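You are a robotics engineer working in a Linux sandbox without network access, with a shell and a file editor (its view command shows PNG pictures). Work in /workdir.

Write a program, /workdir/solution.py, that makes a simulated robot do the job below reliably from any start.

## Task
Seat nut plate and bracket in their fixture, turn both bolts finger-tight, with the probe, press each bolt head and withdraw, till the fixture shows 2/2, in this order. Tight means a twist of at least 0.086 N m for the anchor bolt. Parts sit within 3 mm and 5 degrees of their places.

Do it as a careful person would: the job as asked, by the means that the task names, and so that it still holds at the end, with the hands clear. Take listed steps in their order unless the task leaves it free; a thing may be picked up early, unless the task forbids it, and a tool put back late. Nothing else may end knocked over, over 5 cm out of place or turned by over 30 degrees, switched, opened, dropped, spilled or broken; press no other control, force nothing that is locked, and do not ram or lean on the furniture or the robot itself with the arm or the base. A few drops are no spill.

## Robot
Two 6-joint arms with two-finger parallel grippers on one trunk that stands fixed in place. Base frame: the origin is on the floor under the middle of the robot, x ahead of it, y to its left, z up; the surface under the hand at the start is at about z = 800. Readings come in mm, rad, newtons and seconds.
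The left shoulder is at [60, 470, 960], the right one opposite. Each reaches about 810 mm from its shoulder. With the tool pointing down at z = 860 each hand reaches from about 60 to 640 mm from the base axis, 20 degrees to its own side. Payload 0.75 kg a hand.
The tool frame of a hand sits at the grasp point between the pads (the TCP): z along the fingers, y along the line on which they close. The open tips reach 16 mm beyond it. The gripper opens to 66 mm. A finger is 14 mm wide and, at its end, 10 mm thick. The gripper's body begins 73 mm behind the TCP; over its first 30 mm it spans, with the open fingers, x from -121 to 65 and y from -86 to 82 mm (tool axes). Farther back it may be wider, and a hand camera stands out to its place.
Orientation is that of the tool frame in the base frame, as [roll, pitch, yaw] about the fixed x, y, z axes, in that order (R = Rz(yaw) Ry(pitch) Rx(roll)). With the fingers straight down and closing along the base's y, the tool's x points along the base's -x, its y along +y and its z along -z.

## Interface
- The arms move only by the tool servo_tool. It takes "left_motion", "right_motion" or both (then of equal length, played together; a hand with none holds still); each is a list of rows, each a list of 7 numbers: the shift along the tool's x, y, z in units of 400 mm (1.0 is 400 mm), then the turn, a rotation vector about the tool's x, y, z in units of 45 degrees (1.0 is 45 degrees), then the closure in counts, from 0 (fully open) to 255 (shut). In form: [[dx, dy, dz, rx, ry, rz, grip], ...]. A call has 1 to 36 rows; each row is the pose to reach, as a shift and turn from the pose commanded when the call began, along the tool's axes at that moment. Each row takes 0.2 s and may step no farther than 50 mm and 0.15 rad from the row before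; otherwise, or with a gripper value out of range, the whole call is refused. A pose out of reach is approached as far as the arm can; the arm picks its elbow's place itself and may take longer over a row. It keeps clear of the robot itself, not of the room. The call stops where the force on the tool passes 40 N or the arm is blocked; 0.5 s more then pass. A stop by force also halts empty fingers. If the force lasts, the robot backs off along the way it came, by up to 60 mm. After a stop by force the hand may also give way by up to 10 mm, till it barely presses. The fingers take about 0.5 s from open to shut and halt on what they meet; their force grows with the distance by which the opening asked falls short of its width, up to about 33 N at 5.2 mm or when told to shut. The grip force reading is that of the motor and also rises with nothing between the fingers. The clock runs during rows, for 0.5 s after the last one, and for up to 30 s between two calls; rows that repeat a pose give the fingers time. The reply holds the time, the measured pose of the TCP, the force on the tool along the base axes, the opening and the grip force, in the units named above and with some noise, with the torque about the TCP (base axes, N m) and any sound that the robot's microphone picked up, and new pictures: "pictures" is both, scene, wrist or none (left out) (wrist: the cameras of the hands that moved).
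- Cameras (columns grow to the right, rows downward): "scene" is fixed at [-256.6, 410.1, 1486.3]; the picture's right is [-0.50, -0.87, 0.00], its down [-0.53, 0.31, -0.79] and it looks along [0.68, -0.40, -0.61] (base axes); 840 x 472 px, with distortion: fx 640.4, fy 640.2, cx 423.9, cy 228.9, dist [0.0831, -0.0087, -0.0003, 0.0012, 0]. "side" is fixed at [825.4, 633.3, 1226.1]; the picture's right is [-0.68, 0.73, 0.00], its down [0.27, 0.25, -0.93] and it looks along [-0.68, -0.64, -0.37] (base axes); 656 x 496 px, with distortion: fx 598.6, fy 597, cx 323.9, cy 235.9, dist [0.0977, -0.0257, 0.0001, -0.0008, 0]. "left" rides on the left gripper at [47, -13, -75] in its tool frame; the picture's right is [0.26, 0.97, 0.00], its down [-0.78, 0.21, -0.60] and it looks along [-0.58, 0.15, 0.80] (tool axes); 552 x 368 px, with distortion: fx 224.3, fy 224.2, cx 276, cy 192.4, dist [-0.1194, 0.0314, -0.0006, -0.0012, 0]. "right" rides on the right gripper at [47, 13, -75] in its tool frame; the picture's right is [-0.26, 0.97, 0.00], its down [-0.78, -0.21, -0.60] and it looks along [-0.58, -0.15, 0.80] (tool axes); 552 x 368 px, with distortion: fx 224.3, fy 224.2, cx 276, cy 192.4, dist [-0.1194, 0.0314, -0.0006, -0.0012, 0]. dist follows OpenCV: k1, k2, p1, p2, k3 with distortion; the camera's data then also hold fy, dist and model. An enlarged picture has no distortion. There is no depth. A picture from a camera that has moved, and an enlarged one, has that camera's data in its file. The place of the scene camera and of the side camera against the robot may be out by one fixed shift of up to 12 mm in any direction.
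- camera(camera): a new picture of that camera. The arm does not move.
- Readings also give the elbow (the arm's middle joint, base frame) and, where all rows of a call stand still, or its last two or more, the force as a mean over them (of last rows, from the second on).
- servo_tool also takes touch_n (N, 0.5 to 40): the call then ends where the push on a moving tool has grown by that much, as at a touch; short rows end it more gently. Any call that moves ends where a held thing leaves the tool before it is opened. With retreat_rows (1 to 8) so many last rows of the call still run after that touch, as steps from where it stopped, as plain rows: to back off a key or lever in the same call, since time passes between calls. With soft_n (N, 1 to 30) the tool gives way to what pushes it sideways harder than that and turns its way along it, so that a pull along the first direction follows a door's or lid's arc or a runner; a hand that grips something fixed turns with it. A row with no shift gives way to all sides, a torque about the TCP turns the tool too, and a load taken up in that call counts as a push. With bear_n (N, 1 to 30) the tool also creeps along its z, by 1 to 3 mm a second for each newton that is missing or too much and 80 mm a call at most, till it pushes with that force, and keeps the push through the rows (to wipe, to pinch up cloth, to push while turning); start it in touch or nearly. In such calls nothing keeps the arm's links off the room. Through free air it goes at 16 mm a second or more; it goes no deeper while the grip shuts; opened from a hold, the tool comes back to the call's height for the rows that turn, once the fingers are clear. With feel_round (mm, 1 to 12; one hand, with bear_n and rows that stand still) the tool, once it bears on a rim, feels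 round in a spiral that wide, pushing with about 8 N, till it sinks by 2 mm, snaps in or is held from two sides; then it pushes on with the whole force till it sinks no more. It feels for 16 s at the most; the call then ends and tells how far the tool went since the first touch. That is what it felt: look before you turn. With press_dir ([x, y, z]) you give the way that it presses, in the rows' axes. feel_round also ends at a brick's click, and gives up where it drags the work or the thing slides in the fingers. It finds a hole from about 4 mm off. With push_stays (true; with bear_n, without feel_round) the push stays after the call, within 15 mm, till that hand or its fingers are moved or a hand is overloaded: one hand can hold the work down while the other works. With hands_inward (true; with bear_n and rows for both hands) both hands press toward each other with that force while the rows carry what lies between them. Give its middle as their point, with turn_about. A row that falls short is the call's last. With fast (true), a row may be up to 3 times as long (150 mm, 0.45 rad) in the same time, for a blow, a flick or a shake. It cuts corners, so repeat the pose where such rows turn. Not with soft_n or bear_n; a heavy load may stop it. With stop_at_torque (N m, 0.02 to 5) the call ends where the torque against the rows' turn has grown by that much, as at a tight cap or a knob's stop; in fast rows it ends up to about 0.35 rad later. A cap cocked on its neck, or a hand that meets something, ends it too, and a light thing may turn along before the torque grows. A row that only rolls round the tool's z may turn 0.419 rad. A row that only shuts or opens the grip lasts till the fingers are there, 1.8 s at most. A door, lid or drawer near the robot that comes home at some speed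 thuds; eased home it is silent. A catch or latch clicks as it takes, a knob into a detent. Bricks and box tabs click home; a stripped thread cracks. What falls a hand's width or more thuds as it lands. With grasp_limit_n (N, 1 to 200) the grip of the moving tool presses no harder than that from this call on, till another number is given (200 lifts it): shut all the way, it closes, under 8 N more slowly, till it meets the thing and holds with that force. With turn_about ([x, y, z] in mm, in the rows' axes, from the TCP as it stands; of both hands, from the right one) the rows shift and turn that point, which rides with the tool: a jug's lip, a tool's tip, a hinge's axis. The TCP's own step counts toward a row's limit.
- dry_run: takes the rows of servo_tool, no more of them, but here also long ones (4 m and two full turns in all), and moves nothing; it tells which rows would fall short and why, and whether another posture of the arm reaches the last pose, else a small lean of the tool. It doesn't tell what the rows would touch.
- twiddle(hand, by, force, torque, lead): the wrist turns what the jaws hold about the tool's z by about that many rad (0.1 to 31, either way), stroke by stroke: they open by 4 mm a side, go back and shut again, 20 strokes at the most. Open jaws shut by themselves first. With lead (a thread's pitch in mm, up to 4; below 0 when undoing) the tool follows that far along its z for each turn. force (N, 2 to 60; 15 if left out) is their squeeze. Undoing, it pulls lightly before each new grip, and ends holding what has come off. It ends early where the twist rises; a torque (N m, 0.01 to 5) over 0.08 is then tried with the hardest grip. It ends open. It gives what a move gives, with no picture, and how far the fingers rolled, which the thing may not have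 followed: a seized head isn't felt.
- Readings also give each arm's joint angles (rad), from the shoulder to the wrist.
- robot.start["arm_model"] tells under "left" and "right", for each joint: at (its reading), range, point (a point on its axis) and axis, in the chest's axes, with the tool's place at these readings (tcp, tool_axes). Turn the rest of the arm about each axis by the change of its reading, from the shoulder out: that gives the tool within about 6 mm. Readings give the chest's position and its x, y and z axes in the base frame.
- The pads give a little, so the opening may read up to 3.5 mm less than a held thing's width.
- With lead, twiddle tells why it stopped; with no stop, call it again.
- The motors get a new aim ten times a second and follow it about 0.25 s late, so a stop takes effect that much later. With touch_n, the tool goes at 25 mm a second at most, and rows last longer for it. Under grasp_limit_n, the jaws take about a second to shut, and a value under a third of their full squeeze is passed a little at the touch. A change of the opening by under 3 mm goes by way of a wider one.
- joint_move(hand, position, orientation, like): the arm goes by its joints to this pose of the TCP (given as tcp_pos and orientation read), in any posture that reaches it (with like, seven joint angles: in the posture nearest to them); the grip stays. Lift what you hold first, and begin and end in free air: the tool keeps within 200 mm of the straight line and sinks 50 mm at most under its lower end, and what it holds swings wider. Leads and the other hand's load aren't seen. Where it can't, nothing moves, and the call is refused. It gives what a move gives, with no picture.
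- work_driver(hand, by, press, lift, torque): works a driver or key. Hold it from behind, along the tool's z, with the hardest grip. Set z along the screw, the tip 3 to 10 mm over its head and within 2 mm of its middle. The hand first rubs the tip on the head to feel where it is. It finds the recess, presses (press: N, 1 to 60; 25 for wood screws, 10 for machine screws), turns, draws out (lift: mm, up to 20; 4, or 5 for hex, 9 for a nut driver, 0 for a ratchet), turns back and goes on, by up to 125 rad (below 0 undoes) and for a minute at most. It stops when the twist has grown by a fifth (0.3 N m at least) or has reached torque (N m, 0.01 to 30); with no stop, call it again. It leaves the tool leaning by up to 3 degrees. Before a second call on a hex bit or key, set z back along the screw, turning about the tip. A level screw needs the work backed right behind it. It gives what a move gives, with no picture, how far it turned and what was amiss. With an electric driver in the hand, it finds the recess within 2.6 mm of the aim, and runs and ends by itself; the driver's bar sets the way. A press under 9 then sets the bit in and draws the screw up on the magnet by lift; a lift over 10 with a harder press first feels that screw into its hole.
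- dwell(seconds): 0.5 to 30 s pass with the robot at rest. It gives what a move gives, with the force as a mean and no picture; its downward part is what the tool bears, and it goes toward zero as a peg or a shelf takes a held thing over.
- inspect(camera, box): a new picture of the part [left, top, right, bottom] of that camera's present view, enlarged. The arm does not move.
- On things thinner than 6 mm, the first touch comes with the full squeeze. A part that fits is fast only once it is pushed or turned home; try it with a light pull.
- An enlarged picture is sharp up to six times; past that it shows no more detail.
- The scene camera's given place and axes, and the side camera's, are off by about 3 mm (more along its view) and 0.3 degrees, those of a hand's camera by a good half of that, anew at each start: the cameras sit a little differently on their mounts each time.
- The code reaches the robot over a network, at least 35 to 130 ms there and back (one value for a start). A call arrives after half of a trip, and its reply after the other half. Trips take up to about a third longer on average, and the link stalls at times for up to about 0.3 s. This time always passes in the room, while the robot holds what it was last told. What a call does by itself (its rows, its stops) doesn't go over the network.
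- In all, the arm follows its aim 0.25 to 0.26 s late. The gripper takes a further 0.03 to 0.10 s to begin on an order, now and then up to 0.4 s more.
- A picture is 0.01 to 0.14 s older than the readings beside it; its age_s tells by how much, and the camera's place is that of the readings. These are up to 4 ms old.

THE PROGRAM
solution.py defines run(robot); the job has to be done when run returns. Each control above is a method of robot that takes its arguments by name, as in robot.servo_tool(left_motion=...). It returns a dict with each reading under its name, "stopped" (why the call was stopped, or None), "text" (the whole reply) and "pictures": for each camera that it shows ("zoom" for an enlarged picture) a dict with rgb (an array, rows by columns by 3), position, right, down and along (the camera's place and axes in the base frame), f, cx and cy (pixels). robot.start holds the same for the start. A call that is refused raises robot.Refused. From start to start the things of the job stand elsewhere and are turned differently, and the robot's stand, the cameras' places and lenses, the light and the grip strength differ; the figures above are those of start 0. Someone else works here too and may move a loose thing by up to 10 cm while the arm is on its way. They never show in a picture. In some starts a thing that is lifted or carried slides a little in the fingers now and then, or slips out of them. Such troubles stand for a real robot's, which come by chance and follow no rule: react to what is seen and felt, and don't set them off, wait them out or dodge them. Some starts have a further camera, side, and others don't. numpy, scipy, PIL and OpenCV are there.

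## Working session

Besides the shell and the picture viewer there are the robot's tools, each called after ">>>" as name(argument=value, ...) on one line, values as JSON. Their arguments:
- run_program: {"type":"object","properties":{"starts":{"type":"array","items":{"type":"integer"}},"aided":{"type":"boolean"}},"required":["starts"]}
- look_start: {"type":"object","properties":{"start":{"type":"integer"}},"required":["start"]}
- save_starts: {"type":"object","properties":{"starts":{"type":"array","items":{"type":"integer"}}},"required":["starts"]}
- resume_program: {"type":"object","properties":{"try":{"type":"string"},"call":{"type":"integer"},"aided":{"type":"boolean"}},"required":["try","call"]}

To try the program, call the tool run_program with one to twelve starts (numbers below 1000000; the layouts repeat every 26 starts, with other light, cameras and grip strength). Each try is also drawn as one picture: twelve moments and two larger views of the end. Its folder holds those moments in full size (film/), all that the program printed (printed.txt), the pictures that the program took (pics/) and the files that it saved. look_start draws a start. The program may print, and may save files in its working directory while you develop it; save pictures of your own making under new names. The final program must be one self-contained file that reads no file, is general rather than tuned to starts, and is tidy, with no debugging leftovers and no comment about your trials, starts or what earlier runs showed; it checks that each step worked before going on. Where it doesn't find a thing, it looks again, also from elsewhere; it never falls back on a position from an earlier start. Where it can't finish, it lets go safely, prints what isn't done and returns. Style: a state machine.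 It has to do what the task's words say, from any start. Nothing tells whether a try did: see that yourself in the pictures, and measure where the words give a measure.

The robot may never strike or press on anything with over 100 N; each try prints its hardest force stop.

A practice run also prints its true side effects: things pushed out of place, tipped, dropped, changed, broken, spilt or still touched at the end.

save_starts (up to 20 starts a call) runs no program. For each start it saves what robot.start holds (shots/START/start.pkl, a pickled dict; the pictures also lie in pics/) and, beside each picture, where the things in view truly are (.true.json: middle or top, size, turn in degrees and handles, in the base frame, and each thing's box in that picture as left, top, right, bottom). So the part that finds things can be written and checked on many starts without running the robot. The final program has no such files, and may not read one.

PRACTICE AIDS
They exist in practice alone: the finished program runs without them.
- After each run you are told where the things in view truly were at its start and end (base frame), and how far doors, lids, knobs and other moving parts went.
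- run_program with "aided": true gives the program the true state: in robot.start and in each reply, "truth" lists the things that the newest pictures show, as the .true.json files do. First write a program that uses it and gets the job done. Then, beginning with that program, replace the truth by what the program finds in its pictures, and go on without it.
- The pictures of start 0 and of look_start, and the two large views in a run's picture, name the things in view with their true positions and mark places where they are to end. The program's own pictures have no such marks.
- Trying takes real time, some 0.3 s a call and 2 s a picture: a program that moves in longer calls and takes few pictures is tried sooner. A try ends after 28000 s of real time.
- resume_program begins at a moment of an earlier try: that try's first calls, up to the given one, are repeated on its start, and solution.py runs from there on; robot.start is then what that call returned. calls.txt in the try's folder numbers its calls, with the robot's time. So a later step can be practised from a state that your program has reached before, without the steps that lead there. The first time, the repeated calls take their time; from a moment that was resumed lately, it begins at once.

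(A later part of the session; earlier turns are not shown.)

```bash
cd /workdir && cat src/m_job.py plantest.py mk.py
```

```text
# ---------------------------------------------------------------- the job

def shows_full_count(view, fixture):
    """Whether the display's first sign, the count, is the same as its third, the total. None if it can't be read."""
    corners = np.float32([(0, 0), (400, 0), (400, 88), (0, 88)])
    flat = cv2.warpPerspective(view.rgb, cv2.getPerspectiveTransform(np.float32(view.project(carry(fixture, SCREEN))), corners), (400, 88))
    cv2.imwrite('scr%03d.png' % SPY.n, flat[:, :, ::-1])
    return None


class Job(Hands):
    """The state machine. Each state is a method that checks or does one step, and gives the next state."""
    VISITS = 10         # to one state, before the job is given up
    TIGHT = 0.16        # N m

    def __init__(self, robot):
        super().__init__(robot)
        self.holes, self.bolt, self.tight_bolts, self.pressed = [HOLE_Y, -HOLE_Y], None, [], []
        self.flattened = False
        self.undone = ['nut plate seated', 'bracket seated', 'bolts tight', 'heads pressed and 2/2 shown', 'probe put away']

    def carry_out(self):
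        state, visits, upset = self.survey, collections.Counter(), False
        while state is not None:
            visits[state, len(self.holes)] += 1
            if visits[state, len(self.holes)] > self.VISITS:
                state = {self.let_go: self.withdraw, self.withdraw: None}.get(state, self.let_go)
                continue
            try:
                say('STATE', state.__name__, SPY.n)
                if upset:
                    self.recover()
                upset = False
                state = state()
            except (Setback, self.robot.Refused) as trouble:
                say('SETBACK', trouble)
                upset = True
        print('Not done: ' + ', '.join(self.undone) if self.undone else 'The job is done.')

    def done(self, step):
        self.undone = [other for other in self.undone if other != step]

    def survey(self):
        bench = self.bench
        if not bench.fixture.found:
            self.find_fixture()
        for arm in self.arms:
            if not self.cameras[arm].calibrated and not self.take_bearings(arm):
                raise Setback(f'the {arm.side} camera does not find the fixture')
        self.overview = self.survey_strip()
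        for thing in (bench.probe, bench.holder, bench.block, *bench.loose):
            self.locate(thing)
        return self.seat_plate

    def miss_from(self, thing, places):
        """How far a thing's corners lie from the nearest of some places on the fixture."""
        if thing.rider is not None:
            return np.inf
        self.locate(thing)
        corners = carry(inverse(self.bench.fixture.pose) @ thing.pose, thing.shape.corners)
        miss = min(np.linalg.norm(corners - carry(place, thing.shape.corners), axis=1).max() for place in places)
        say('SITS', thing.name, miss, tw(twist_between(self.bench.fixture.pose @ places[0], thing.pose)))
        return miss

    def seat_plate(self):
        bench = self.bench
        plate, fixture = bench.plate, bench.fixture
        places = turned_copies(PLATE, shift(NEST_X, 0, DECK))
        if self.miss_from(plate, places) < 3.5:
            bench.fix(plate, DECK)
            self.done('nut plate seated')
            return self.seat_bracket
        self.lower_in(self.fetch(plate, fixture, places), 6.8, 2.5, [fixture])
        self.release(plate)
        return self.seat_plate

    def seat_bracket(self):
        bench = self.bench
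        bracket, fixture, seat = bench.bracket, bench.fixture, shift(BRACKET_X, 0, REST)
        miss = self.miss_from(bracket, [seat])
        if miss < 3.5:
            bench.fix(bracket, REST)
            fixture.shape = LOADED_FIXTURE
            self.done('bracket seated')
            return self.start_bolt
        pins = np.array([(*pin, REST) for pin in PINS])
        holes = carry(inverse(fixture.pose) @ bracket.pose @ inverse(seat), pins) if miss < 40 else np.inf
        if np.linalg.norm((holes - pins)[:, :2], axis=1).max() < 3.5 and not self.flattened:
            self.flattened = True
            spots = [(x, y, SHEET) for x in (-22, -7, 8) for y in (-48, 0, 48)]
            self.press_flat(bracket, fixture.pose @ seat, spots)
            return self.seat_bracket
        self.flattened = False
        drops = np.arange(7, 13.1, 1.0)
        way = self.fetch(bracket, fixture, np.array([shift(0, 0, drop) @ seat for drop in drops]), ((drops - 7) / 5) ** 2)
        drop = way.place[2, 3] - REST
        self.lower_in(way, PIN_HEIGHT - drop, 0, [fixture])
        self.release(bracket, drop)
        return self.seat_bracket

    def hole_depth(self, bolt):
        """The height of a bolt's tip on the fixture if it stands in the present hole, else None."""
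        if bolt.rider is not None:
            return None
        self.locate(bolt)
        hole = carry(self.bench.bracket.pose, (NEST_X - BRACKET_X, self.holes[0], 0))
        say('HOLE', bolt.name, bolt.middle - hole, tilt_of(bolt.pose) / DEG)
        if length((bolt.middle - hole)[:2]) < 3.2 and tilt_of(bolt.pose) < 12 * DEG:
            tip = bolt.middle[2] - BOLT.middle[2] - self.bench.fixture.pose[2, 3]
            return tip if tip < BOLT_STARTED + 2.8 else None

    def start_bolt(self):
        bench = self.bench
        bracket, side = bench.bracket, self.holes[0]
        if self.bolt is None:
            self.free_hands()
            self.bolt = max([bolt for bolt in bench.bolts if bolt in bench.loose], key=lambda bolt: bolt.middle[1] * side)
        if self.hole_depth(self.bolt) is not None:
            return self.tighten_bolt
        places = turned_copies(BOLT, shift(NEST_X - BRACKET_X, side, BOLT_STARTED - REST))
        self.stand_in(self.fetch(self.bolt, bracket, places), REST + SHEET - BOLT_STARTED, [bench.fixture, bracket])
        self.release(self.bolt)
        return self.start_bolt

    def tighten_bolt(self):
        bench, bolt = self.bench, self.bolt
        self.free_hands()
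        tip = self.hole_depth(bolt)
        if tip is None:
            return self.start_bolt
        bench.level(bolt, min(tip, BOLT_STARTED))
        cost, arm, attitude, ends = self.planner.turning(bolt)
        for other in bench.loose:
            if other is not bolt and cost > self.planner.turning(bolt, [other])[0] + 3:
                self.move(self.planner.aside(other))
                return self.tighten_bolt
        if arm is None:
            raise Setback(f'no hand has room to turn the {bolt.name}')
        say('TURNING', cost, arm.side, ends)
        try:
            self.turn_home(bolt, arm, attitude, ends)
        finally:
            bolt.examined = False
        tip = self.hole_depth(bolt)
        if tip is None or tip > BOLT_HOME + 2.5:
            raise Setback(f'the {bolt.name} is not home')
        bench.fix(bolt, BOLT_HOME)
        self.tight_bolts.append(bolt)
        self.holes, self.bolt = self.holes[1:], None
        if self.holes:
            return self.start_bolt
        self.done('bolts tight')
        return self.press_heads

    def turn_home(self, bolt, arm, attitude, ends):
        """Turns a bolt in by its head, stroke by stroke, till two strokes running end at the twist."""
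        marks = self.bench.fixture, self.bench.bracket

        def tool(up, roll):
            pose = shift(*bolt.middle[:2], bolt.pose[2, 3] + HEAD_GRIP + up) @ attitude @ shift(0, 0, -TIPS)
            return pose @ turn(Z * (roll - arm.linkage.solve(pose)[5]))
        arm.set_gap(TURNING_GAP)
        self.travel(arm, tool(30, ends[0]))
        self.confirm(arm, bolt, *marks)
        arm.glide(tool(10, ends[0]), pace=5)
        arm.settle(tool(8, ends[0]), across=1.0, upward=2)
        arm.glide(tool(0.5, ends[0]), pace=3)
        stops, total = 0, 0.0
        for stroke in itertools.count():
            arm.settle(tool(0, arm.joints[5]), across=0.9, upward=0.9, degrees=1.5)
            arm.set_gap(0)
            if not 12 < arm.gap < 17.5:
                raise Setback(f'the fingers missed the head of the {bolt.name}')
            begin, near_home = arm.joints[5], bolt.pose[2, 3] < TABLE + BOLT_HOME + 2
            try:
                arm.roll(ends[1], 0.2 if near_home else 0.39, stop_at_torque=self.TIGHT)
                stops = 0
            except Stopped as stop:
                stops += 1
                say('STOP', stop)
            turned = arm.joints[5] - begin
            total += turned
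            arm.set_gap(TURNING_GAP)
            if stops:
                arm.forget_aim()
            sunk = min(PITCH * turned / (2 * np.pi), max(bolt.pose[2, 3] - TABLE - BOLT_HOME, 0))
            bolt.local = shift(0, 0, -sunk) @ bolt.local @ turn(-Z * turned)
            say('stroke', stroke, '%.2f' % turned, bolt.pose[:3, 3], TRUTH(bolt))
            if stops >= 2:
                break
            if total > 1.6 * 2 * np.pi * (BOLT_STARTED - BOLT_HOME) / PITCH:
                raise Setback(f'the {bolt.name} does not get tight')
            arm.roll(ends[0])
            if stroke % 3 == 0 or stops:
                self.belief.loosen(bolt, spread((0.3, 0.3, 1.0), (1, 1, 15)))
                self.confirm(arm, bolt, *marks)
        arm.glide(arm.pose @ shift(0, 0, -40), pace=6)
        self.rise(arm)

    def press_heads(self):
        bench = self.bench
        probe = bench.probe
        for bolt in self.tight_bolts:
            if bolt in self.pressed:
                continue
            way = self.fetch(probe, bolt, turned_copies(PROBE, shift(0, 0, BOLT_TOP)))
            self.hover(way, 0, [bench.fixture, bench.bracket, bolt])
            way.arm.settle(way.tool(3), way.point, across=0.7, upward=1.5, degrees=(1, 1, 4))
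            PEEK(self, 'before')
            for d in (3, 6, 8, 10):
                way.arm.glide(way.tool(-d), pace=1.5, touching=True)
                say('PRESS', d, tw(twist_between(way.goal, probe.pose)), way.arm.force)
                PEEK(self, 'p%d' % d)
            way.arm.glide(shift(0, 0, 25 - way.height) @ way.arm.pose, pace=4)
            PEEK(self, 'up')
            self.pressed.append(bolt)
        return self.stow_probe

    def stow_probe(self):
        bench = self.bench
        probe, holder = bench.probe, bench.holder
        if probe.rider is None:
            self.locate(probe)
            if length(carry(inverse(holder.pose), probe.pose[:3, 3]) - (0, 0, HOLDER_FLOOR)) < 12:
                self.done('probe put away')
                return self.read_display
        way = self.fetch(probe, holder, turned_copies(PROBE, shift(0, 0, HOLDER_RIM + 2)))
        self.lower_in(Descent(probe, holder, shift(0, 0, HOLDER_FLOOR - HOLDER_RIM - 2) @ way.place), HOLDER_RIM - HOLDER_FLOOR, 2, [holder])
        self.release(probe)
        return self.stow_probe

    def read_display(self):
        fixture = self.bench.fixture
        for heading in (0, 0.5, -0.5):
            screen = carry(fixture.pose, SCREEN)
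            arm = self.go_see(screen.mean(axis=0), 240, along=unit(slanted(heading + heading_of(fixture.pose)) + 0.3 * Z), thing=fixture)
            self.look(arm, fixture)
            shows_full_count(self.picture(self.cameras[arm], carry(fixture.pose, SCREEN), 10), fixture.pose)
        return self.withdraw

    def let_go(self):
        for arm in self.arms:
            if arm.held is not None:
                self.put_down(arm.held)
        return self.withdraw

    def withdraw(self):
        for arm in self.arms:
            self.park(arm)
        return None


def run(robot):
    Job(robot).carry_out()
import pickle,time,sys
from tools import src
from reach import things
exec(src(*'abcdefghij'))
np.set_printoptions(linewidth=200,suppress=True,precision=0)
class R: pass
def world(s):
    r=R(); r.start=pickle.load(open(f'shots/{s}/start.pkl','rb')); be=Belief(); b=Bench(be); arms=[Arm(r,k,be) for k in('left','right')]
    bolts=iter(b.bolts)
    for x in things(s):
        t={'bracket fixture':b.fixture,'nut plate':b.plate,'anchor bracket':b.bracket,'probe':b.probe,'bolt block':b.block}.get(x['name']) or (next(bolts,None) if x['name']=='anchor bolt' else None)
        if t:
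            tilt=x.get('tilt',0)*DEG if t.shape in STANCES else 0
            if t is b.probe: tilt=0
            b.set_down(t,resting(t.shape,*x['centre'][:2],(x['yaw']+90)*DEG,tilt if tilt>.5 else 0),1,1)
    b.set_down(b.holder,b.fixture.pose@shift(57.5,-190,0),1,.3)
    return b,Planner(b,arms)
if __name__=='__main__':
  for s in map(int,sys.argv[1:]):
    b,P=world(s); F=b.fixture.pose; out=[]; t0=time.time()
    for t,rel in ((b.plate,shift(NEST_X,0,DECK)),(b.bracket,shift(BRACKET_X,0,REST)),(b.bolts[0],shift(NEST_X,30,REST-2)),(b.bolts[1],shift(NEST_X,-30,REST-2)),(b.probe,shift(NEST_X,0,38))):
        if not t.found: out.append(t.name+' unseen'); continue
        o={'nut plate':'N','bracket':'B','probe':'P'}.get(t.name,'b')+':'
        goals,extra=turned_copies(t.shape,F@rel),0.0
        if t is b.bracket: H=np.arange(7,13.1,1.5); goals=np.array([shift(0,0,h)@F@rel for h in H]); extra=((H-7)/4)**2
        for k in range(5):
            try: leg=P.next_leg(t,goals,extra)
            except Setback: o+=' NONE'; break
            ln=lambda T:np.degrees(np.arccos(np.clip(-T[2,2],-1,1)))
            o+=' %s%s%.0f(%d/%d w%d)'%('' if leg.thing is t else '['+leg.thing.name[:5]+']',leg.arm.side[0],leg.cost,round(ln(leg.thing.pose@leg.grasp.hold)),round(ln(leg.goal@leg.grasp.hold)),leg.grasp.width)
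            if leg.interim: o+='>%d@%d,%d'%(round(tilt_of(leg.goal)/DEG),*(leg.goal[:2,3]-F[:2,3]))
            leg.thing.local=leg.goal
            if not leg.interim: break
        if t is b.bracket: o+='h%.0f g%.0f'%(t.local[2,3]-800-REST,carry(leg.grasp.hold,(0,0,12.2))[2] if leg.arm else 0); t.local=F@rel
        b.loose.remove(t)
        if t.shape is BOLT:
            c,a,att,r=P.turning(t); o+=' T%.0f'%c+('' if a is None else '%s %.0f %.1f'%(a.side[0],ln(att),r[1]-r[0]))
        out.append(o)
    print(s,'%.0fs'%(time.time()-t0),' | '.join(out),flush=True)
import sys
from tools import src
names=sys.argv[1] if len(sys.argv)>1 else ''
open('solution.py','w').write(src(*names)+''.join('\n'+open(f).read() for f in sys.argv[2:]))
```

```bash
cd /workdir && ls runs | tail -12 && grep -v "fit \|TEXT\|gap asked" runs/034_start1/log.txt | cut -c1-210 | sed -n 1,150p
```

```text
032_start17
033_start0
033_start13
033_start24
033_start25
033_start8
034_start0
034_start1
034_start10
034_start13
034_start17
034_start18
STATE survey 0
    1 TRUTHNEW nut plate [347.0, 129.0, 807.0] -143.0 0
    1 TRUTHNEW anchor bracket [413.0, 261.0, 819.0] 145.0 0
    1 TRUTHNEW anchor bolt [514.0, -76.0, 813.0] 123.0 0
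    1 TRUTHNEW anchor bolt [297.0, 2.0, 813.0] 58.0 0
    1 TRUTHNEW probe [488.0, -250.0, 890.0] -152.0 0
    1 TRUTHNEW bolt block [355.0, -200.0, 811.0] -90.0 0
      1 play 10 go [-36.6 332.   42. ] left [-0.3  0.3 -2.4  1.   0.6 -0.2] dq [ 895 -661  590   -2   56  894] e [-14   5   4  18   1  -9] F [ 7 -1  2]
      2 play 4 go [38.4 92.2 29.5] left [-1.2 -0.4  4.4  0.9 -0.3 -0. ] dq [  49  173 -315   33 -127   54] e [ -1 -13   6   5  -8   1] F [-12 -15 -10]
   CALIB right 0.8675973076004517
   fixture candidate [402.21  -2.21 800.  ] 0.840488586283787 1.0
      5 play 4 go [  3.5  38.2 -72.5] left [ 1.1  1.7  2.  -0.  -0.1  0.1] dq [  99  111   77 -155 -172  108] e [  1   7 -18  -2   9  -2] F [1 0 5]
      7 play 8 go [14.3 -3.3  4.7] left [-0.5 -1.9 -2.2 -0.2  0.2 -0.2] dq [ -46   15  -41   51   12 -826] e [-1 -4 13  0 -4  2] F [ 8 12  7]
      9 play 8 go [-7.5 -6.3 -3.8] left [-0.  -0.2 -0.6  0.2 -0.1 -0.1] dq [  5 -35  66   0 -26 789] e [ 0 -3  8 -1 -8  3] F [13 18  6]
      11 play 12 go [ -72.4 -411.1   62.3] left [-1.3  0.8 -1.2 -0.9  0.4  0.1] dq [-981 -792  695  117  328 -991] e [ 17   0   4 -16   3  13] F [ 5  1 -5]
      12 play 13 go [  91.6 -420.   -62. ] left [ 3.9  2.7  6.5 -0.8 -0.7  0.1] dq [-917  853 -789  -20 -314 -909] e [  9 -12   0  -1  -6   8] F [-8 11 -4]
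   CALIB left 0.9797642101364156
      15 play 3 go [-21.1 -10.5   0.1] left [ 0.8  3.  -0.1 -0.2 -0.   0.1] dq [-108   13  -23  173   46  -90] e [  5 -12  20  -2 -12   1] F [ 3 -4  7]
      17 play 9 go [33.8 21.   0.9] left [ 2.5  1.1 -1.2  0.1  0.1  0.1] dq [ 140  -11   14 -179  -33  941] e [ 6  4 -3 -2  1  4] F [ 14 -17   8]
      19 play 21 go [ 34.7 390.1  78.6] left [ 1.4 -0.8  2.6  1.2 -0.1 -0.2] dq [  951  -426   342  -221   353 -1445] e [-13   5 -18  20   8 -10] F [-15  -2 -11]
      21 play 6 go [  -1.7 -180.6    2.3] left [ 1.5  0.   0.4 -0.2  0.2 -0.2] dq [-486  114 -156   44  -81 -472] e [ 4  6 -9 -6  5  6] F [-14   7  -8]
      23 play 4 go [  -1.8 -102.3  -28.3] left [ 3.   0.8  0.8 -0.2  0.3  0.4] dq [-117   71   67 -225 -287  -40] e [  7   7 -11  -5   6  -4] F [ 2 -2  6]
      25 play 15 go [-124.6  315.7   12.8] left [ 0.7 -0.2 -2.5  0.5  1.2 -0.2] dq [ 549 -611  529  451  349 2061] e [-9 15 -3  9 10 -5] F [ 6 -1  2]
      26 play 15 go [124.  223.8  16.4] left [ 2.4 -0.9  2.2  0.5 -0.1  0.1] dq [ 463  558 -622  217  -47 2074] e [ -8   4 -11   7   3  -7] F [-15  -6  -9]
      28 play 6 go [  -1.2 -181.1    1.9] left [ 2.2  2.4 -1.3 -0.3  0.  -0.1] dq [-479 -150  185   36   81 -472] e [10  7 -5 -5 -5  9] F [16  0  7]
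   SCAN probe [([488, -264, 891], 0.88, 1.0), ([471, -261, 890], 0.78, 1.0), ([479, -251, 896], 0.68, 1.0), ([479, -251, 896], 0.67, 1.0), ([466, -326, 882], 0.51, 1.0)]
      34 play 15 go [ 52.7 103.  -12. ] left [-0.1 -3.9  1.2  0.1 -0.3  0.3] dq [  289   134  -129   -86  -195 -1312] e [-10  -6   5   3  -1 -15] F [-14  -4  -8]
    35 EXAM probe 1 here [0.69, 0.69, 0.69, 0.69] both -0.21 
      36 play 6 go [-80.1  53.1 -17.9] left [ 0.9 -2.3 -1.9 -0.3  0.4 -0.7] dq [ 463 -310  489 -559 -372  541] e [-5  5 -1 -1  8  4] F [12 10  6]
    37 EXAM probe 2 here [0.73, 0.73, 0.73, 0.72] both 0.71 [ 490.1 -253.7  889.3] tilt 0.2
LOCATED probe [ 492.9 -252.3  889.9] tilt 0.0 TRUE ([488.0, -250.0, 890.0], -152.0, 0) 8 calls 125s
   SCAN holder [([466, -206, 828], 0.91, 0.98), ([466, -206, 828], 0.91, 0.98), ([466, -206, 829], 0.83, 0.97), ([466, -206, 829], 0.83, 0.97), ([401, 262, 840], 0.4, 1.0)]
      38 play 9 go [ 82.4  40.  -96. ] left [-0.5 -1.5  3.   0.2  0.1 -0.2] dq [-194  608 -569  374  351  514] e [-4 -5 -2  4  7 -1] F [-17 -10  -5]
    39 EXAM holder 1 here [0.92, 0.92, 0.92, 0.92] both -0.21 
      40 play 9 go [-67.5   7.6 -10.6] left [ 0.2 -1.3 -0.8 -0.   0.2 -0.1] dq [ 267 -382  679 -493 -610 -252] e [-4  0  2  3 -1 -3] F [11 12  1]
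    41 EXAM holder 2 here [0.81, 0.81, 0.81, 0.81] both 0.85 [ 467.5 -201.7  829.2] tilt 0.6
LOCATED holder [ 467.4 -201.3  829.1] tilt 0.3 TRUE None 4 calls 42s
   SCAN block [([356, -204, 811], 0.95, 1.0), ([356, -204, 811], 0.95, 1.0), ([566, 84, 845], 0.46, 0.82), ([572, 80, 828], 0.44, 0.86), ([568, -151, 837], 0.41, 0.89)]
      42 play 6 go [-28.   -2.4 -26. ] left [ 0.2  1.2 -0.6 -0.1  0.1 -0.2] dq [-134  156 -213  497  370 -400] e [ 2  5 -5  0  3  5] F [-12 -11  -4]
    43 EXAM block 1 here [0.92, 0.92, 0.92, 0.92] both -0.21 
      44 play 4 go [-35.5   3.5  -0.3] left [-0.4  0.2 -1.1 -0.1  0.2  0. ] dq [ 169 -176  260 -234 -245  283] e [ 0  3  0  3  0 -2] F [10 10  1]
    45 EXAM block 2 here [0.89, 0.89, 0.89, 0.28] both 0.90 [ 356.5 -201.5  811.1] tilt 0.2
LOCATED block [ 356.  -201.3  810.9] tilt 0.2 TRUE ([355.0, -200.0, 811.0], -90.0, 0) 4 calls 22s
   SCAN bracket [([419, 258, 819], 0.74, 0.96), ([419, 258, 819], 0.73, 0.96), ([425, -93, 818], np.float64(0.67), 0.52), ([425, -94, 820], np.float64(0.67), 0.5), ([377, 288, 823], 0.6, 0.73)]
      46 play 9 go [ -48.4 -256.   145.3] left [ 2.5  0.4 -0.2 -0.8  0.1  0.2] dq [-847 -447  -73  235  683 -964] e [ 14   9  -6 -14  -2   9] F [ 2  1 -8]
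      47 play 8 go [ 135.2 -200.1  -59.6] left [-1.8  1.4  1.8 -0.5 -0.1  0.4] dq [-512  627 -472    8 -136 -504] e [  4 -12  10  -6  -4  -2] F [-14   9  -8]
    48 EXAM bracket 1 here [0.78, 0.78, 0.78, 0.78] both -0.21 
      49 play 6 go [-58.  -90.6 -18.3] left [ 0.4  3.8 -1.2 -0.3  0.6  0.2] dq [-467  152  -72  464  147 -475] e [ 10  -9  14 -10  -7   4] F [-9 17 -7]
    50 EXAM bracket 2 here [0.76, 0.76, 0.76, 0.76] both 0.77 [417.4 259.  820.1] tilt 0.4
LOCATED bracket [417.4 258.6 818.9] tilt 0.1 TRUE ([413.0, 261.0, 819.0], 145.0, 0) 5 calls 105s
   SCAN nut plate [([349, 126, 801], 0.88, 1.0), ([349, 126, 800], 0.85, 1.0), ([589, 431, 794], 0.47, 0.83), ([567, 222, 824], 0.46, 1.0), ([562, -156, 827], 0.45, 0.93)]
      51 play 6 go [ -2.9 -35.4 -66.2] left [ 1.2 -0.  -2.1 -0.1  0.4 -0.2] dq [ 155  -11  149 -478 -371  150] e [ 5  7 -4 -7  1 10] F [  8 -10   0]
    52 EXAM nut plate 1 here [0.91, 0.9, 0.9, 0.89] both -0.21 
      53 play 6 go [-32.5  62.1 -19.4] left [-0.3  1.  -1.2  0.3  0.   0.4] dq [ 142 -429  748 -358 -784  408] e [ -3   0   3  15  -2 -20] F [ 11 -10   0]
    54 EXAM nut plate 2 here [0.82, 0.82, 0.82, 0.82] both 0.85 [351.  126.2 805.1] tilt 1.7
LOCATED nut plate [351.1 125.7 806.9] tilt 0.0 TRUE ([347.0, 129.0, 807.0], -143.0, 0) 4 calls 40s
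   SCAN first bolt [([299, 0, 813], 0.71, 1.0), ([299, 0, 812], 0.71, 1.0), ([299, 0, 812], 0.7, 1.0), ([300, 0, 813], 0.7, 1.0), ([515, -81, 812], 0.62, 0.76)]
      55 play 6 go [   2.7 -167.   -34.9] left [-1.4 -4.5  5.7 -1.2  0.2 -0.6] dq [-231  642 -886  104  625 -412] e [ -1  -4 -10 -18   3  14] F [-12  16  -1]
    57 EXAM first bolt 1 here [0.76, 0.74, 0.72, 0.72] both -0.21 
      58 play 5 go [-37.  -25.3  19. ] left [-0.3  0.  -1.1  0.3  0.2 -0.2] dq [-266  -19  -29  504   34 -428] e [ 0  4 -4 -3  5  5] F [  9 -20   1]
    60 EXAM first bolt 2 here [0.67, 0.67, 0.67, 0.66] both 0.70 [300.4  -0.1 812.1] tilt 3.4
LOCATED first bolt [300.3  -0.  812.7] tilt 0.3 TRUE ([297.0, 2.0, 813.0], 58.0, 0) 6 calls 87s
   SCAN second bolt [([515, -81, 812], 0.62, 0.76), ([405, -94, 839], 0.57, 1.0), ([364, 25, 818], 0.53, 0.95), ([362, -50, 818], 0.52, 0.95), ([479, -271, 823], 0.47, 0.85)]
      61 play 14 go [ -9.  456.1 181.6] left [ 2.3 -2.   0.3  1.1  0.3 -0.1] dq [1182 -960  564 -263  488 1270] e [-26  11 -10  20   4 -23] F [ -8  -1 -10]
      62 play 13 go [ 215.5  353.5 -189.8] left [ 3.7 -4.8  7.4  1.2 -0.4 -0.6] dq [ 702 1058 -699  -61 -616 1500] e [-15 -20  13  14 -11  -8] F [-5 -4  3]
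    63 EXAM second bolt 1 here [0.7, 0.69, 0.68, 0.67] both -0.21 
      64 play 9 go [15.8 10.1 11.4] left [-0.5 -0.6  0.1 -0.  -0.1  0.2] dq [  -8   52 -131   14   61 -791] e [ 0 -5  8 -1 -5 -3] F [2 3 6]
    65 EXAM second bolt 2 here [0.71, 0.7, 0.69, 0.69] both -0.21 
      66 play 3 go [ 8.1 -9.7 -2.2] left [ 0.2  1.   1.5  0.3  0.1 -0.1] dq [ -72   18  -24  163   26 -124] e [ 0  1 -6  4  4  1] F [-21 -13  -2]
    67 EXAM second bolt 3 here [0.76, 0.74, 0.74, 0.73] both 0.72 [513.1 -78.5 811.7] tilt 4.4
LOCATED second bolt [514.2 -78.5 812.7] tilt 0.4 TRUE ([514.0, -76.0, 813.0], 123.0, 0) 7 calls 91s
STATE seat_plate 67
SITS nut plate 183.9987643931834 [-41.57 138.03 -12.17  -0.     0.01 126.85]
LEG nut plate left cost 2.2  w 23.8 at [-0.  2. 20.] lean 8/8 0.1s
      69 play 17 go [-234.8 -358.   188.8] left [ 1.5 -1.7 -2.2 -0.6  1.   0.1] dq [ -622 -1143   864  -110   520  -586] e [  2  15  -4 -11   6  -1] F [ 2  2 -9]
      70 play 12 go [  55.3 -352.2 -213.2] left [ 2.5  3.7  0.2 -0.2  0.8  0.3] dq [ -979   865  -300   177  -550 -1674] e [ 15  -3   2 -15   2  18] F [-9 12  1]
      72 play 4 go [  5.7   7.5 -32.3] left [ 0.1  4.5 -2.4  0.3  0.4 -0. ] dq [ 27  53  30 -12 -68  15] e [ 7 -1 11 -3 -3  9] F [ 3 -4  6]
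      74 play 1 go [  1.    5.4 -10.2] left [ 2.7 -0.3  2.9 -0.4 -0.5  0.1] dq [ 9 22  0  0  5  8] e [ 3 -6  0  4 -5 -2] F [-4  3  2]
      75 play 1 go [ 2.9 -0.5  1.6] left [ 1.   2.2 -0.8  0.1  0.1  0.1] dq [ 5  0 -6  0  0  2] e [ 4  0  4  1 -1  1] F [-10  13  -1]
      76 play 1 go [1.  2.2 0. ] left [-0.5  0.6  0.1  0.2  0.1  0.2] dq [4 0 0 0 5 2] e [ 0  0  1  0  3 -3] F [-7  8  2]
    76 settle 3 [  0.96   5.56 -10.38   0.94   0.86  -0.05] -> [-0.55  0.76  0.38 -0.53 -0.42  0.01] z 838.8 F [-6.7  8.1  1.5]
      77 play 5 go [  1.4   2.6 -18.4] left [-1.5 -0.6 -0.9  0.2 -0.   0. ] dq [  6  23  32   7 -66  -8] e [-4  2  0  3  1 -7] F [ 2 -4  5]
      78 play 1 go [-1.4 -0.4 -1.8] left [-1.  -1.7  0.5 -0.3  0.1 -0.1] dq [-3  4  0  0  0 -4] e [-2 -1  0 -5 -3  2] F [-2  4  4]
      79 play 1 go [-1.  -1.8 -0. ] left [-1.  -1.6 -0.  -0.2 -0.1 -0.3] dq [-4  0  0  0 -4 -3] e [-4  0  0  0 -3  1] F [-1  4  7]
      80 play 1 go [-1.  -1.6 -0. ] left [-1.  -1.6 -0.  -0.2 -0.1 -0.2] dq [-4  0  0  0 -3  0] e [-4  0  0  0 -4  0] F [-6  9  2]
      81 play 1 go [-1.  -1.6 -0. ] left [-1.  -1.5 -0.  -0.2 -0.1 -0.3] dq [-4  0  0  0 -3  0] e [-4  0  1  0 -4  1] F [-2  4  5]
      82 play 1 go [-1.  -1.5 -0. ] left [-1.  -1.5 -0.  -0.2  0.  -0.3] dq [-4  0  0  0 -3  2] e [-2  0  0 -3 -3  3] F [1 3 4]
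      83 play 1 go [-1.  -1.6 -0. ] left [-1.  -1.5 -0.  -0.2 -0.  -0.1] dq [-4  0  0  0 -3  0] e [-3  0  0 -1 -3  0] F [1 4 6]
    83 settle 6 [-1.37 -0.47 -1.85  0.18 -0.04  0.05] -> [-0.99 -1.57  0.44 -0.43  0.09 -0.19] z 819.0 F [0.6 4.  6.1]
      85 play 1 go [-1.1 -0.9  0. ] left [-1.  -1.5 -0.4 -0.   0.  -0.2] dq [-3  0  0  0  0  0] e [-4  2 -2  0  0  0] F [2 4 7]
      86 play 1 go [-1.  -1.5 -0. ] left [-1.2 -1.2  0.1 -0.   0.1 -0.1] dq [-4  0  0  0 -3  0] e [-3  1 -2 -1  1  0] F [10 -6 11]
      87 play 1 go [-1.3 -1.1  0. ] left [-1.2 -1.1  0.1  0.   0.  -0.2] dq [-4  0  0  0  0 -2] e [-4  0  0  0  1  1] F [ 8 -4 11]
      88 play 1 go [-1.2 -1.   0. ] left [-1.2 -1.1 -0.   0.1  0.  -0.4] dq [-4  0  0  0  0  0] e [-4  1 -1  0  2  3] F [ 8 -3 10]
      89 play 1 go [-1.2 -1.   0. ] left [-1.2 -1.  -0.1 -0.   0.  -0.4] dq [-3  0  0  0  0  4] e [-3  0  1  0 -1  4] F [-2 12  7]
      90 play 1 go [-1.2 -1.   0. ] left [-1.2 -1.   0.   0.   0.  -0.4] dq [-3  0  0  0  0  3] e [-3  0  0  0  0  3] F [-2 10  7]
    90 settle 6 [-1.03 -0.98  0.59 -0.05  0.25 -0.19] -> [-1.01 -1.18  0.28  0.11  0.44 -0.37] z 819.1 F [-2.2 10.5  6.9]
    92 TRUTHNEW nut plate [341.0, 125.0, 822.0] -144.0 1
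      92 play 5 go [-0. -0. 18.] left [ 3.8  2.6  2.7 -0.1 -0.2  0.5] dq [  0 -32 -13  -5  45   9] e [ 9 -6 -1  2  3  1] F [ -1   3 -12]
    94 TRUTHNEW nut plate [357.0, 63.0, 869.0] 160.0 7
    95 TRUTHNEW nut plate [382.0, 4.0, 856.0] 103.0 5
    96 TRUTHNEW nut plate [388.0, -8.0, 847.0] 90.0 3
      96 play 55 go [  47.6 -129.2   25.1] left [ 0.4 -0.4 -0.2  0.1  0.3  0.1] dq [  21  370 -777 -270  298 2314] e [  1   8 -15  -3  11  -2] F [ 3 -6  4]
    99 TRUTHNEW nut plate [390.0, -10.0, 839.0] 90.0 2
      99 play 4 go [  2.   -2.  -10.7] left [-0.   1.4 -3.4  0.   0.   0.3] dq [  5 -14  67 -16 -92  21] e [  1  -2  16  -1 -13  -2] F [ 18 -25  -4]
    102 TRUTHNEW nut plate [389.0, -8.0, 826.0] 90.0 1
      102 play 6 go [-0.2  0.3 -8.4] left [ 1.6 -0.7  3.1 -0.2  0.   0.1] dq [ -4   6  16  11 -24 -12] e [  2   1 -12  -2   8  -1] F [  7 -10   5]
      103 play 1 go [ 1.4 -0.8  1.7] left [ 1.2 -0.7  1.8 -0.2 -0.2  0.2] dq [ 0  0 -6  4  0 -4] e [ 1 -1 -5  1  0 -4] F [-16  23  -2]
      104 play 1 go [ 1.2 -0.8  1.5] left [-0.2 -0.2  1.6  0.  -0.  -0.4] dq [ 0  0 -5  3  0 -5] e [ 0 -1 -4  0  6  6] F [ 5 -7  3]
      105 play 1 go [-0.  -0.1  2.4] left [ 0.3 -0.6  2.  -0.1  0.  -0.1] dq [ 0  0 -8  0 11  6] e [ 1  0 -6 -2  5  2] F [-16  22  -3]
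      106 play 1 go [ 0.4 -0.5  2. ] left [-0.   0.4 -0.6  0.1  0.   0. ] dq [ 0  0 -7  0  6  0] e [0 0 1 0 0 0] F [-17  23  -4]
    106 settle 4 [ 1.55 -0.78  2.13 -0.22  0.03  0.14] -> [-0.23  0.21 -0.65 -0.25  0.46 -0.04] z 839.9 F [-17.2  23.   -3.7]
      107 play 5 go [-0.1  0.3 -4.5] left [ 0.6  1.1 -0.3 -0.1  0.1  0. ] dq [  3   5   6 -10  -9   8] e [ 3 -2  6 -3 -3  3] F [ 2 -4  3]
    108 TRUTHNEW nut plate [391.0, -10.0, 820.0] 90.0 1
      108 play 5 go [ 0.6  1.1 -4.5] left [-0.2  0.6  0.1 -0.1  0.1  0.1] dq [  3   3  11  -4 -13   5] e [ 1 -3  6 -2 -3  0] F [ 4 -6  4]
      109 play 4 go [-0.2  0.6 -4.1] left [-0.3  0.4 -3.1 -0.   0.1  0.1] dq [  1   2  10  -3 -12   1] e [ 1  2  7 -2 -8  0] F [ 5 -7  8]
      111 play 4 go [-0.2  1.7 -2.8] left [-0.2  1.7 -3.   0.2  0.   0.2] dq [ 0 -2 12  3 -9  0] e [ 1 -1 12  2 -9 -2] F [-2  1 -9]
      115 play 9 go [ 0.4  7.3 44.4] left [ -0.9   2.1 -10.1   0.9   0.8  -0. ] dq [  8 -72 -15   2  87  -1] e [ 1 16  2 -1  3  2] F [ 3 -3 -7]
STATE seat_plate 115
      116 play 15 go [-6.7 38.2 72.2] left [-0.1  1.2 -1.2  0.2  0.1  0. ] dq [    7  -289   282    72  -110 -1588] e [ 1 -1  4  0  0  1] F [ 13 -17   1]
    118 EXAM nut plate 1 here [0.83, 0.83, 0.82, 0.82] both -0.21 
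      119 play 5 go [-56.1 -32.4  -8.8] left [-0.2 -0.4  2.4 -0.2 -0.1  0.1] dq [-302   36   37  557   39 -459] e [-1 -3 -2  1  2 -2] F [ 2 -5  5]
    121 EXAM nut plate 2 here [0.91, 0.91, 0.91, 0.91] both 0.86 [394.1 -13.4 817.6] tilt 1.8
LOCATED nut plate [394.1 -13.1 817.9] tilt 1.5 TRUE ([391.0, -11.0, 819.0], 90.0, 0) 6 calls 18s
SITS nut plate 1.8367458607882015 [ 0.82 -0.43 -1.   -0.09  1.54  0.13]
STATE seat_bracket 121
SITS bracket 421.0224551505894 [  17.35  270.62  -26.02    0.18    0.07 -124.46]
LEG bracket left cost 8.3  w 3 at [30.  3. 40.] lean 16/16 2.3s
      123 play 10 go [ 83.8 222.1 -48.3] left [0.2 3.  0.9 0.8 0.2 0.4] dq [ 610  -15  127 -524  308 1362] e [ 2  2 -4  9 14 -8] F [-3  3  2]
      125 play 4 go [ -7.    8.4 -29.5] left [ 3.3 -0.   0.5  0.  -0.6 -0.1] dq [  2  10  91  10 -92  -1] e [ 1  2 -6  7 -4 -1] F [ 4 -4  5]
      127 play 1 go [ 1.7  0.8 -7.1] left [ 1.  -1.2 -0.1 -0.3 -0.4 -0.1] dq [  0  15   0   8 -13   0] e [-1 -1  1  0 -8  1] F [-2  1  4]
      128 play 1 go [ 1.1 -1.2 -0.5] left [ 0.8 -0.6  0.8 -0.2 -0.2  0. ] dq [ 0  0  0 -2 -8  0] e [ 0 -2 -1 -1 -3  0] F [-4  3  3]
    128 settle 2 [ 1.73  0.85 -7.27  0.1  -0.68 -0.14] -> [ 0.73 -0.57  0.91 -0.46 -0.86 -0.1 ] z 858.1 F [-4.5  3.2  3.4]
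      129 play 5 go [ -3.6   2.5 -17.3] left [-1.5  0.3  0.5 -0.1 -0.1  0.2] dq [ -1   3  56   2 -76  -1] e [-1 -7 11 -1 -7 -3] F [ 4 -3  6]
      130 play 1 go [-1.6  0.4 -0.5] left [ 0.5  0.6  0.7  0.2 -0.   0. ] dq [ 0  0  3 -3  2 -2] e [ 1  0 -2  2  4 -1] F [ 2 -1  2]
    130 settle 1 [-1.74  0.44 -0.48 -0.14 -0.14  0.15] -> [ 0.43  0.63  0.74 -0.06 -0.49  0.02] z 839.0 F [ 2.3 -1.   1.7]
      132 play 1 go [0.6 0.2 1. ] left [ 0.5  0.4  0.1 -0.2 -0.1 -0.1] dq [ 0  0 -4  3  4  0] e [ 2 -2  2 -1 -4  5] F [-14  11   0]
    132 settle 1 [ 0.6   0.27  1.01 -0.1  -0.62 -0.03] -> [ 0.49  0.4   0.17 -0.44 -0.66 -0.08] z 839.7 F [-14.3  10.6   0. ]
    134 TRUTHNEW anchor bracket [412.0, 261.0, 833.0] 145.0 0
      134 play 5 go [-0.  0. 18.] left [ 1.2 -1.   3.5 -0.  -0.3  0.2] dq [  0 -29 -16   0  45   0] e [-1 -4 -7  2  6 -5] F [ -3   1 -13]
    136 TRUTHNEW anchor bracket [400.0, 159.0, 861.0] -160.0 10
    137 TRUTHNEW anchor bracket [396.0, 24.0, 897.0] -102.0 4
    138 TRUTHNEW anchor bracket [397.0, -9.0, 883.0] -90.0 1
      138 play 56 go [  27.6 -243.1   50. ] left [ 0.3 -0.2  0.9 -0.4  0.   0.2] dq [ -244   274  -673  -209  -117 -2383] e [ 2 -4  5 -6 -6  1] F [ 6 -6  3]
    141 TRUTHNEW anchor bracket [398.0, -10.0, 874.0] -90.0 1
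      141 play 3 go [ -0.2   0.4 -10.1] left [-0.4  1.2 -2.2  0.2 -0.1 -0.1] dq [ -1   0  33   0 -35  16] e [ 0 -3 12  2 -7  4] F [ 4 -4  4]
    144 TRUTHNEW anchor bracket [396.0, -9.0, 865.0] -90.0 1
      144 play 5 go [-0.9  1.3 -7.6] left [ 1.5 -0.   0.8 -0.2 -0.4 -0.1] dq [  0  -5  35   0 -31  10] e [ 1 -1  1  2 -5  4] F [ 22 -25  -2]
      145 play 1 go [ 1.5 -0.1  0. ] left [-0.2 -1.1  1.  -0.3  0.1 -0. ] dq [ 0  0  0  5 -6  3] e [ 0  1 -3 -5  0  1] F [ 22 -25  -3]
      146 play 1 go [-0.2 -1.1  0.3] left [ 0.2 -0.6  0.2 -0.1  0.   0.1] dq [ 0  0  0 -5 -3  0] e [ 0  1 -1 -1 -1 -2] F [ 22 -25  -3]
      147 play 1 go [ 0.1 -0.6  0.2] left [ 0.1 -0.6 -0.1 -0.2 -0.   0. ] dq [ 0  0  0 -2 -3  0] e [ 0  0  1 -2 -4  0] F [ 5 -6 -8]
```

```bash
cd /workdir && for s in 1 18 0 10 13; do echo == $s; grep "STAND\|STOOD\|HOLE\|SETBACK\|TURNING" runs/034_start$s/log.txt | cut -c1-170 | head -32; done
```

```text
== 1
HOLE first bolt [-94.79 -18.5  -13.54] 0.17362773555869299
   STAND (0, 0) 2.999999999999999 [ 1.1  -1.67  6.42 -0.1  -0.12 -0.79] [ 13.4 -19.9  -1.9]
   STOOD [ 0.81 -0.68  6.03 -0.16 -0.15 -0.78] 6.024782154496052 0.40269334150963076 ([391.0, 20.0, 843.0], 45.0, 3)
   STAND (0, 0) 2.999999999999999 [-0.53 -0.02  2.02  0.21  0.17 -1.04] [-13.   17.   -1.1]
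   STAND (0, 0) 0.8 [ 0.63  0.27  2.23  0.16 -0.05 -0.65] [ 11.1 -15.1  -0.6]
   STAND (0, 0) -0.7 [ 0.24 -0.42 -0.78 -0.03  0.1  -0.63] [ 2.4 -2.4  6. ]
   STOOD [-1.42  1.73  0.21  3.41  2.55 -1.54] 0.18219943376345782 4.031368881029043 ([390.0, 20.0, 836.0], 40.0, 0)
HOLE first bolt [-1.16  0.75 11.51] 4.740752431236857
HOLE first bolt [-1.16  0.75 11.51] 4.740752431236857
TURNING 2.81643758140245 left (np.float64(-2.6), np.float64(2.6))
HOLE first bolt [-3.39 28.34 -5.36] 101.30295195916007
SETBACK the first bolt is not home
HOLE first bolt [-3.39 28.34 -5.36] 101.30295195916007
HOLE first bolt [-3.39 28.34 -5.36] 101.30295195916007
SETBACK there is no way to grip the first bolt
HOLE first bolt [-3.39 28.34 -5.36] 101.30295195916007
SETBACK there is no way to grip the first bolt
HOLE first bolt [-3.39 28.34 -5.36] 101.30295195916007
SETBACK there is no way to grip the first bolt
HOLE first bolt [-3.39 28.34 -5.36] 101.30295195916007
SETBACK there is no way to grip the first bolt
HOLE first bolt [-3.39 28.34 -5.36] 101.30295195916007
SETBACK there is no way to grip the first bolt
HOLE first bolt [-3.39 28.34 -5.36] 101.30295195916007
SETBACK there is no way to grip the first bolt
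HOLE first bolt [-3.39 28.34 -5.36] 101.30295195916007
SETBACK there is no way to grip the first bolt
HOLE first bolt [-3.39 28.34 -5.36] 101.30295195916007
SETBACK there is no way to grip the first bolt
== 18
HOLE second bolt [ 94.77  70.16 -13.26] 0.32577021267198764
   STAND (0, 0) 2.999999999999999 [ 0.96 -1.24  6.04 -0.15 -0.12 -0.85] [ 10.9 -15.8  -0.4]
   STOOD [ 0.33 -1.43  5.62  0.75 -1.22 -1.13] 5.619235128248988 1.4024951660372258 ([341.0, 68.0, 841.0], -78.0, 3)
   STAND (0, 0) 2.999999999999999 [-0.91  0.52  1.6   0.05  0.23 -1.3 ] [-11.2  14.6  -1.1]
   STAND (0, 0) 0.8 [ 1.08 -0.67  0.85 -0.12 -0.08 -1.56] [-1.6  1.3  7.1]
   STAND (0, 0) -0.7 [ 0.73 -0.65  0.64 -0.12 -0.21 -1.64] [ 3.4 -3.3  9.2]
   STOOD [-2.14  1.82  1.39  5.88  5.16 -3.03] 1.2796450963196548 7.591056360956904 ([340.0, 70.0, 836.0], -78.0, 1)
   STAND (np.float64(1.3), np.float64(0.0)) 2.999999999999999 [ 2.35 -1.92  7.09 -0.63 -0.39 -3.15] [ 6.4 -7.6 10.4]
   STOOD [ 2.23 -2.48  7.41 -2.74 -3.35 -3.22] 7.366278380065296 4.581156204125723 ([343.0, 68.0, 842.0], -78.0, 4)
   STAND (np.float64(-1.0517220926874316), np.float64(0.7641208279802153)) 2.999999999999999 [-1.23  1.05  2.42  0.09  0.29 -4.12] [-10.6  14.6  -1. ]
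   STAND (np.float64(-1.0517220926874316), np.float64(0.7641208279802153)) 0.8 [-1.19  1.12  2.31  0.14  0.18 -4.59] [ 0.  -0.5  9.2]
   STAND (np.float64(-1.0517220926874316), np.float64(0.7641208279802153)) -0.7 [-1.15  1.09  2.35  0.12  0.14 -4.6 ] [ 2.  -0.4 11.3]
   STOOD [-3.33  2.95  2.87  5.14  5.57 -4.75] 2.7628302357175016 7.299540724748257 ([340.0, 71.0, 836.0], -79.0, 1)
   STAND (np.float64(0.4017220926874314), np.float64(-1.2363734711836998)) 2.999999999999999 [ 1.79 -3.22  8.53 -0.54 -0.6  -3.75] [ 10.2 -13.    0.6]
   STOOD [ 2.1  -5.04  7.98 -3.73 -3.62 -3.04] 7.920854418047384 5.442039050485949 ([344.0, 65.0, 842.0], -79.0, 8)
   STAND (np.float64(0.4017220926874321), np.float64(1.2363734711836996)) 2.999999999999999 [-0.06  0.86  3.35  0.1   0.2  -3.17] [-9.1 11.6  5.3]
   STAND (np.float64(0.4017220926874321), np.float64(1.2363734711836996)) 0.8 [ 0.03  0.86  3.35  0.1   0.19 -3.28] [-1.6  1.5 12.8]
   STOOD [-2.95  3.3   3.45  5.59  7.06 -4.01] 3.297330909619177 8.769877577617217 ([341.0, 70.0, 837.0], -79.0, 3)
   STAND (np.float64(-1.051722092687432), np.float64(-0.7641208279802146)) 2.999999999999999 [-1.1  -0.02  4.89 -0.09  0.11 -3.72] [ 7.2 -9.8 -3.2]
   STOOD [-1.69  0.22  4.39  1.23 -0.88 -3.96] 4.382863030233921 1.4027211282447145 ([340.0, 69.0, 839.0], -80.0, 3)
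SETBACK the second bolt does not go into its hole
   STAND (0, 0) 2.999999999999999 [ 1.83 -1.05  5.83 -0.13 -0.17 -1.67] [ 10.7 -14.1  -2.7]
   STOOD [ 1.53 -1.58  5.71 -0.25  0.91 -1.66] 5.711580211897399 1.070711116895177 ([343.0, 69.0, 842.0], -61.0, 2)
   STAND (0, 0) 2.999999999999999 [-1.3  -0.49  3.02 -0.33  0.06 -1.66] [-11.3  13.4   0.3]
   STAND (0, 0) 0.8 [-0.18  0.21  1.28  0.08  0.16 -2.28] [-3.2  4.5  6. ]
   STAND (0, 0) -0.7 [ 0.28 -0.65  1.28 -0.08 -0.13 -2.22] [ 3.8 -5.4 13.3]
   STOOD [-3.36  1.32  2.61  3.8   7.42 -1.86] 2.4755253429208324 8.2386999649127 ([341.0, 70.0, 836.0], -61.0, 2)
   STAND (np.float64(1.3), np.float64(0.0)) 2.999999999999999 [ 0.86 -1.05  5.37 -0.1  -0.06 -2.16] [  9.7 -14.3  -1.5]
   STOOD [ 0.62 -0.95  4.94 -0.11  0.08 -2.39] 4.936878834842673 0.41478114162890356 ([342.0, 69.0, 841.0], -61.0, 2)
   STAND (np.float64(-1.0517220926874316), np.float64(0.7641208279802153)) 2.999999999999999 [-0.04  0.6   3.71  0.06 -0.14 -1.81] [ 10.6 -14.7  -3.3]
   STAND (np.float64(-1.0517220926874316), np.float64(0.7641208279802153)) 0.8 [-0.74  0.06  0.24 -0.11 -0.21 -1.83] [0.3 1.2 2.2]
   STAND (np.float64(-1.0517220926874316), np.float64(0.7641208279802153)) -0.7 [-0.73  0.07  0.14 -0.1  -0.2  -1.88] [-0.1  0.   6.2]
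== 0
SETBACK the fingers missed the probe
HOLE second bolt [ -80.86 -145.86  -12.92] 109.29556039289932
   STAND (0, 0) 2.999999999999999 [-0.33 -0.75  2.64 -0.1   0.04 -3.45] [-7.1 10.9  2.1]
   STAND (0, 0) 0.8 [ 0.28 -0.34  0.69 -0.15 -0.17 -3.68] [-1.3  2.   3.9]
   STAND (0, 0) -0.7 [ 0.62 -0.3   0.48 -0.08 -0.22 -3.73] [-6.5  9.9  3.7]
   STOOD [-0.3   0.08 -0.09  1.51  0.31 -5.52] -0.09251654647971463 1.4468612465012378 ([339.0, 170.0, 838.0], -118.0, 1)
HOLE second bolt [-0.58 -0.1   9.33] 5.118224583191059
HOLE second bolt [-0.58 -0.1   9.33] 5.118224583191059
TURNING 2.3076923076923075 left (np.float64(-2.6), np.float64(2.6))
SETBACK the second bolt is nowhere to be seen
HOLE second bolt [  -9.63 -292.25  -14.59] 0.0
HOLE second bolt [  -9.63 -292.25  -14.59] 0.0
SETBACK the left arm is held up
HOLE second bolt [  -9.63 -292.25  -14.59] 0.0
SETBACK the left hand rests on something
SETBACK the left hand rests on something
SETBACK the left hand rests on something
SETBACK the left hand rests on something
SETBACK the left hand rests on something
SETBACK the left hand rests on something
SETBACK the left hand rests on something
== 10
HOLE second bolt [120.6  -42.92 -13.26] 0.1654711509038331
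   STAND (0, 0) 2.999999999999999 [-0.47  0.23  3.68  0.28  0.16  0.61] [10.  -8.1 -1.9]
   STAND (0, 0) 0.8 [0.11 0.4  1.08 0.18 0.03 0.72] [-1.1 -0.9  6. ]
   STAND (0, 0) -0.7 [ 0.02  0.4   0.22  0.1  -0.06  0.82] [ 0.7 -1.2  9.6]
   STOOD [ 0.27  0.08 -0.23  0.29 -0.31  0.96] -0.2306543627632891 0.3424234979928214 ([341.0, 269.0, 837.0], 61.0, 5)
HOLE second bolt [-0.04 -0.15  9.54] 4.746490400444249
HOLE second bolt [-0.04 -0.15  9.54] 4.746490400444249
TURNING 2.3076923076923075 left (np.float64(-2.6), np.float64(2.6))
HOLE second bolt [  24.92 -174.97  -13.72] 0.042352597360722055
SETBACK the second bolt is not home
HOLE second bolt [  24.92 -174.97  -13.72] 0.042352597360722055
HOLE second bolt [  24.92 -174.97  -13.72] 0.042352597360722055
SETBACK the left hand rests on something
SETBACK the left arm stopped in row 2 (left hand): the force on the tool passed its limit at 42 N (the readings are from after the stop); the commanded pose is now the me
SETBACK the left hand rests on something
SETBACK the left hand rests on something
SETBACK the left hand rests on something
SETBACK the left arm stopped in row 2 (left hand): the force on the tool passed its limit at 40 N (the readings are from after the stop); the commanded pose is now the me
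SETBACK the left hand rests on something
SETBACK the left hand rests on something
== 13
SETBACK the left arm stopped in row 4 (left hand): the force on the tool passed its limit at 40 N (the readings are from after the stop); the commanded pose is now the me
SETBACK the left arm is held up
SETBACK the bracket is not where it was
HOLE first bolt [ -1.97 120.03 -13.59] 179.26954946545354
SETBACK there is no way to grip the first bolt
HOLE first bolt [ -1.97 120.03 -13.59] 179.26954946545354
SETBACK there is no way to grip the first bolt
HOLE first bolt [ -1.97 120.03 -13.59] 179.26954946545354
SETBACK there is no way to grip the first bolt
HOLE first bolt [ -1.97 120.03 -13.59] 179.26954946545354
SETBACK there is no way to grip the first bolt
HOLE first bolt [ -1.97 120.03 -13.59] 179.26954946545354
SETBACK there is no way to grip the first bolt
HOLE first bolt [ -1.97 120.03 -13.59] 179.26954946545354
SETBACK there is no way to grip the first bolt
HOLE first bolt [ -1.97 120.03 -13.59] 179.26954946545354
SETBACK there is no way to grip the first bolt
HOLE first bolt [ -1.97 120.03 -13.59] 179.26954946545354
SETBACK there is no way to grip the first bolt
HOLE first bolt [ -1.97 120.03 -13.59] 179.26954946545354
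SETBACK there is no way to grip the first bolt
HOLE first bolt [ -1.97 120.03 -13.59] 179.26954946545354
SETBACK there is no way to grip the first bolt
```

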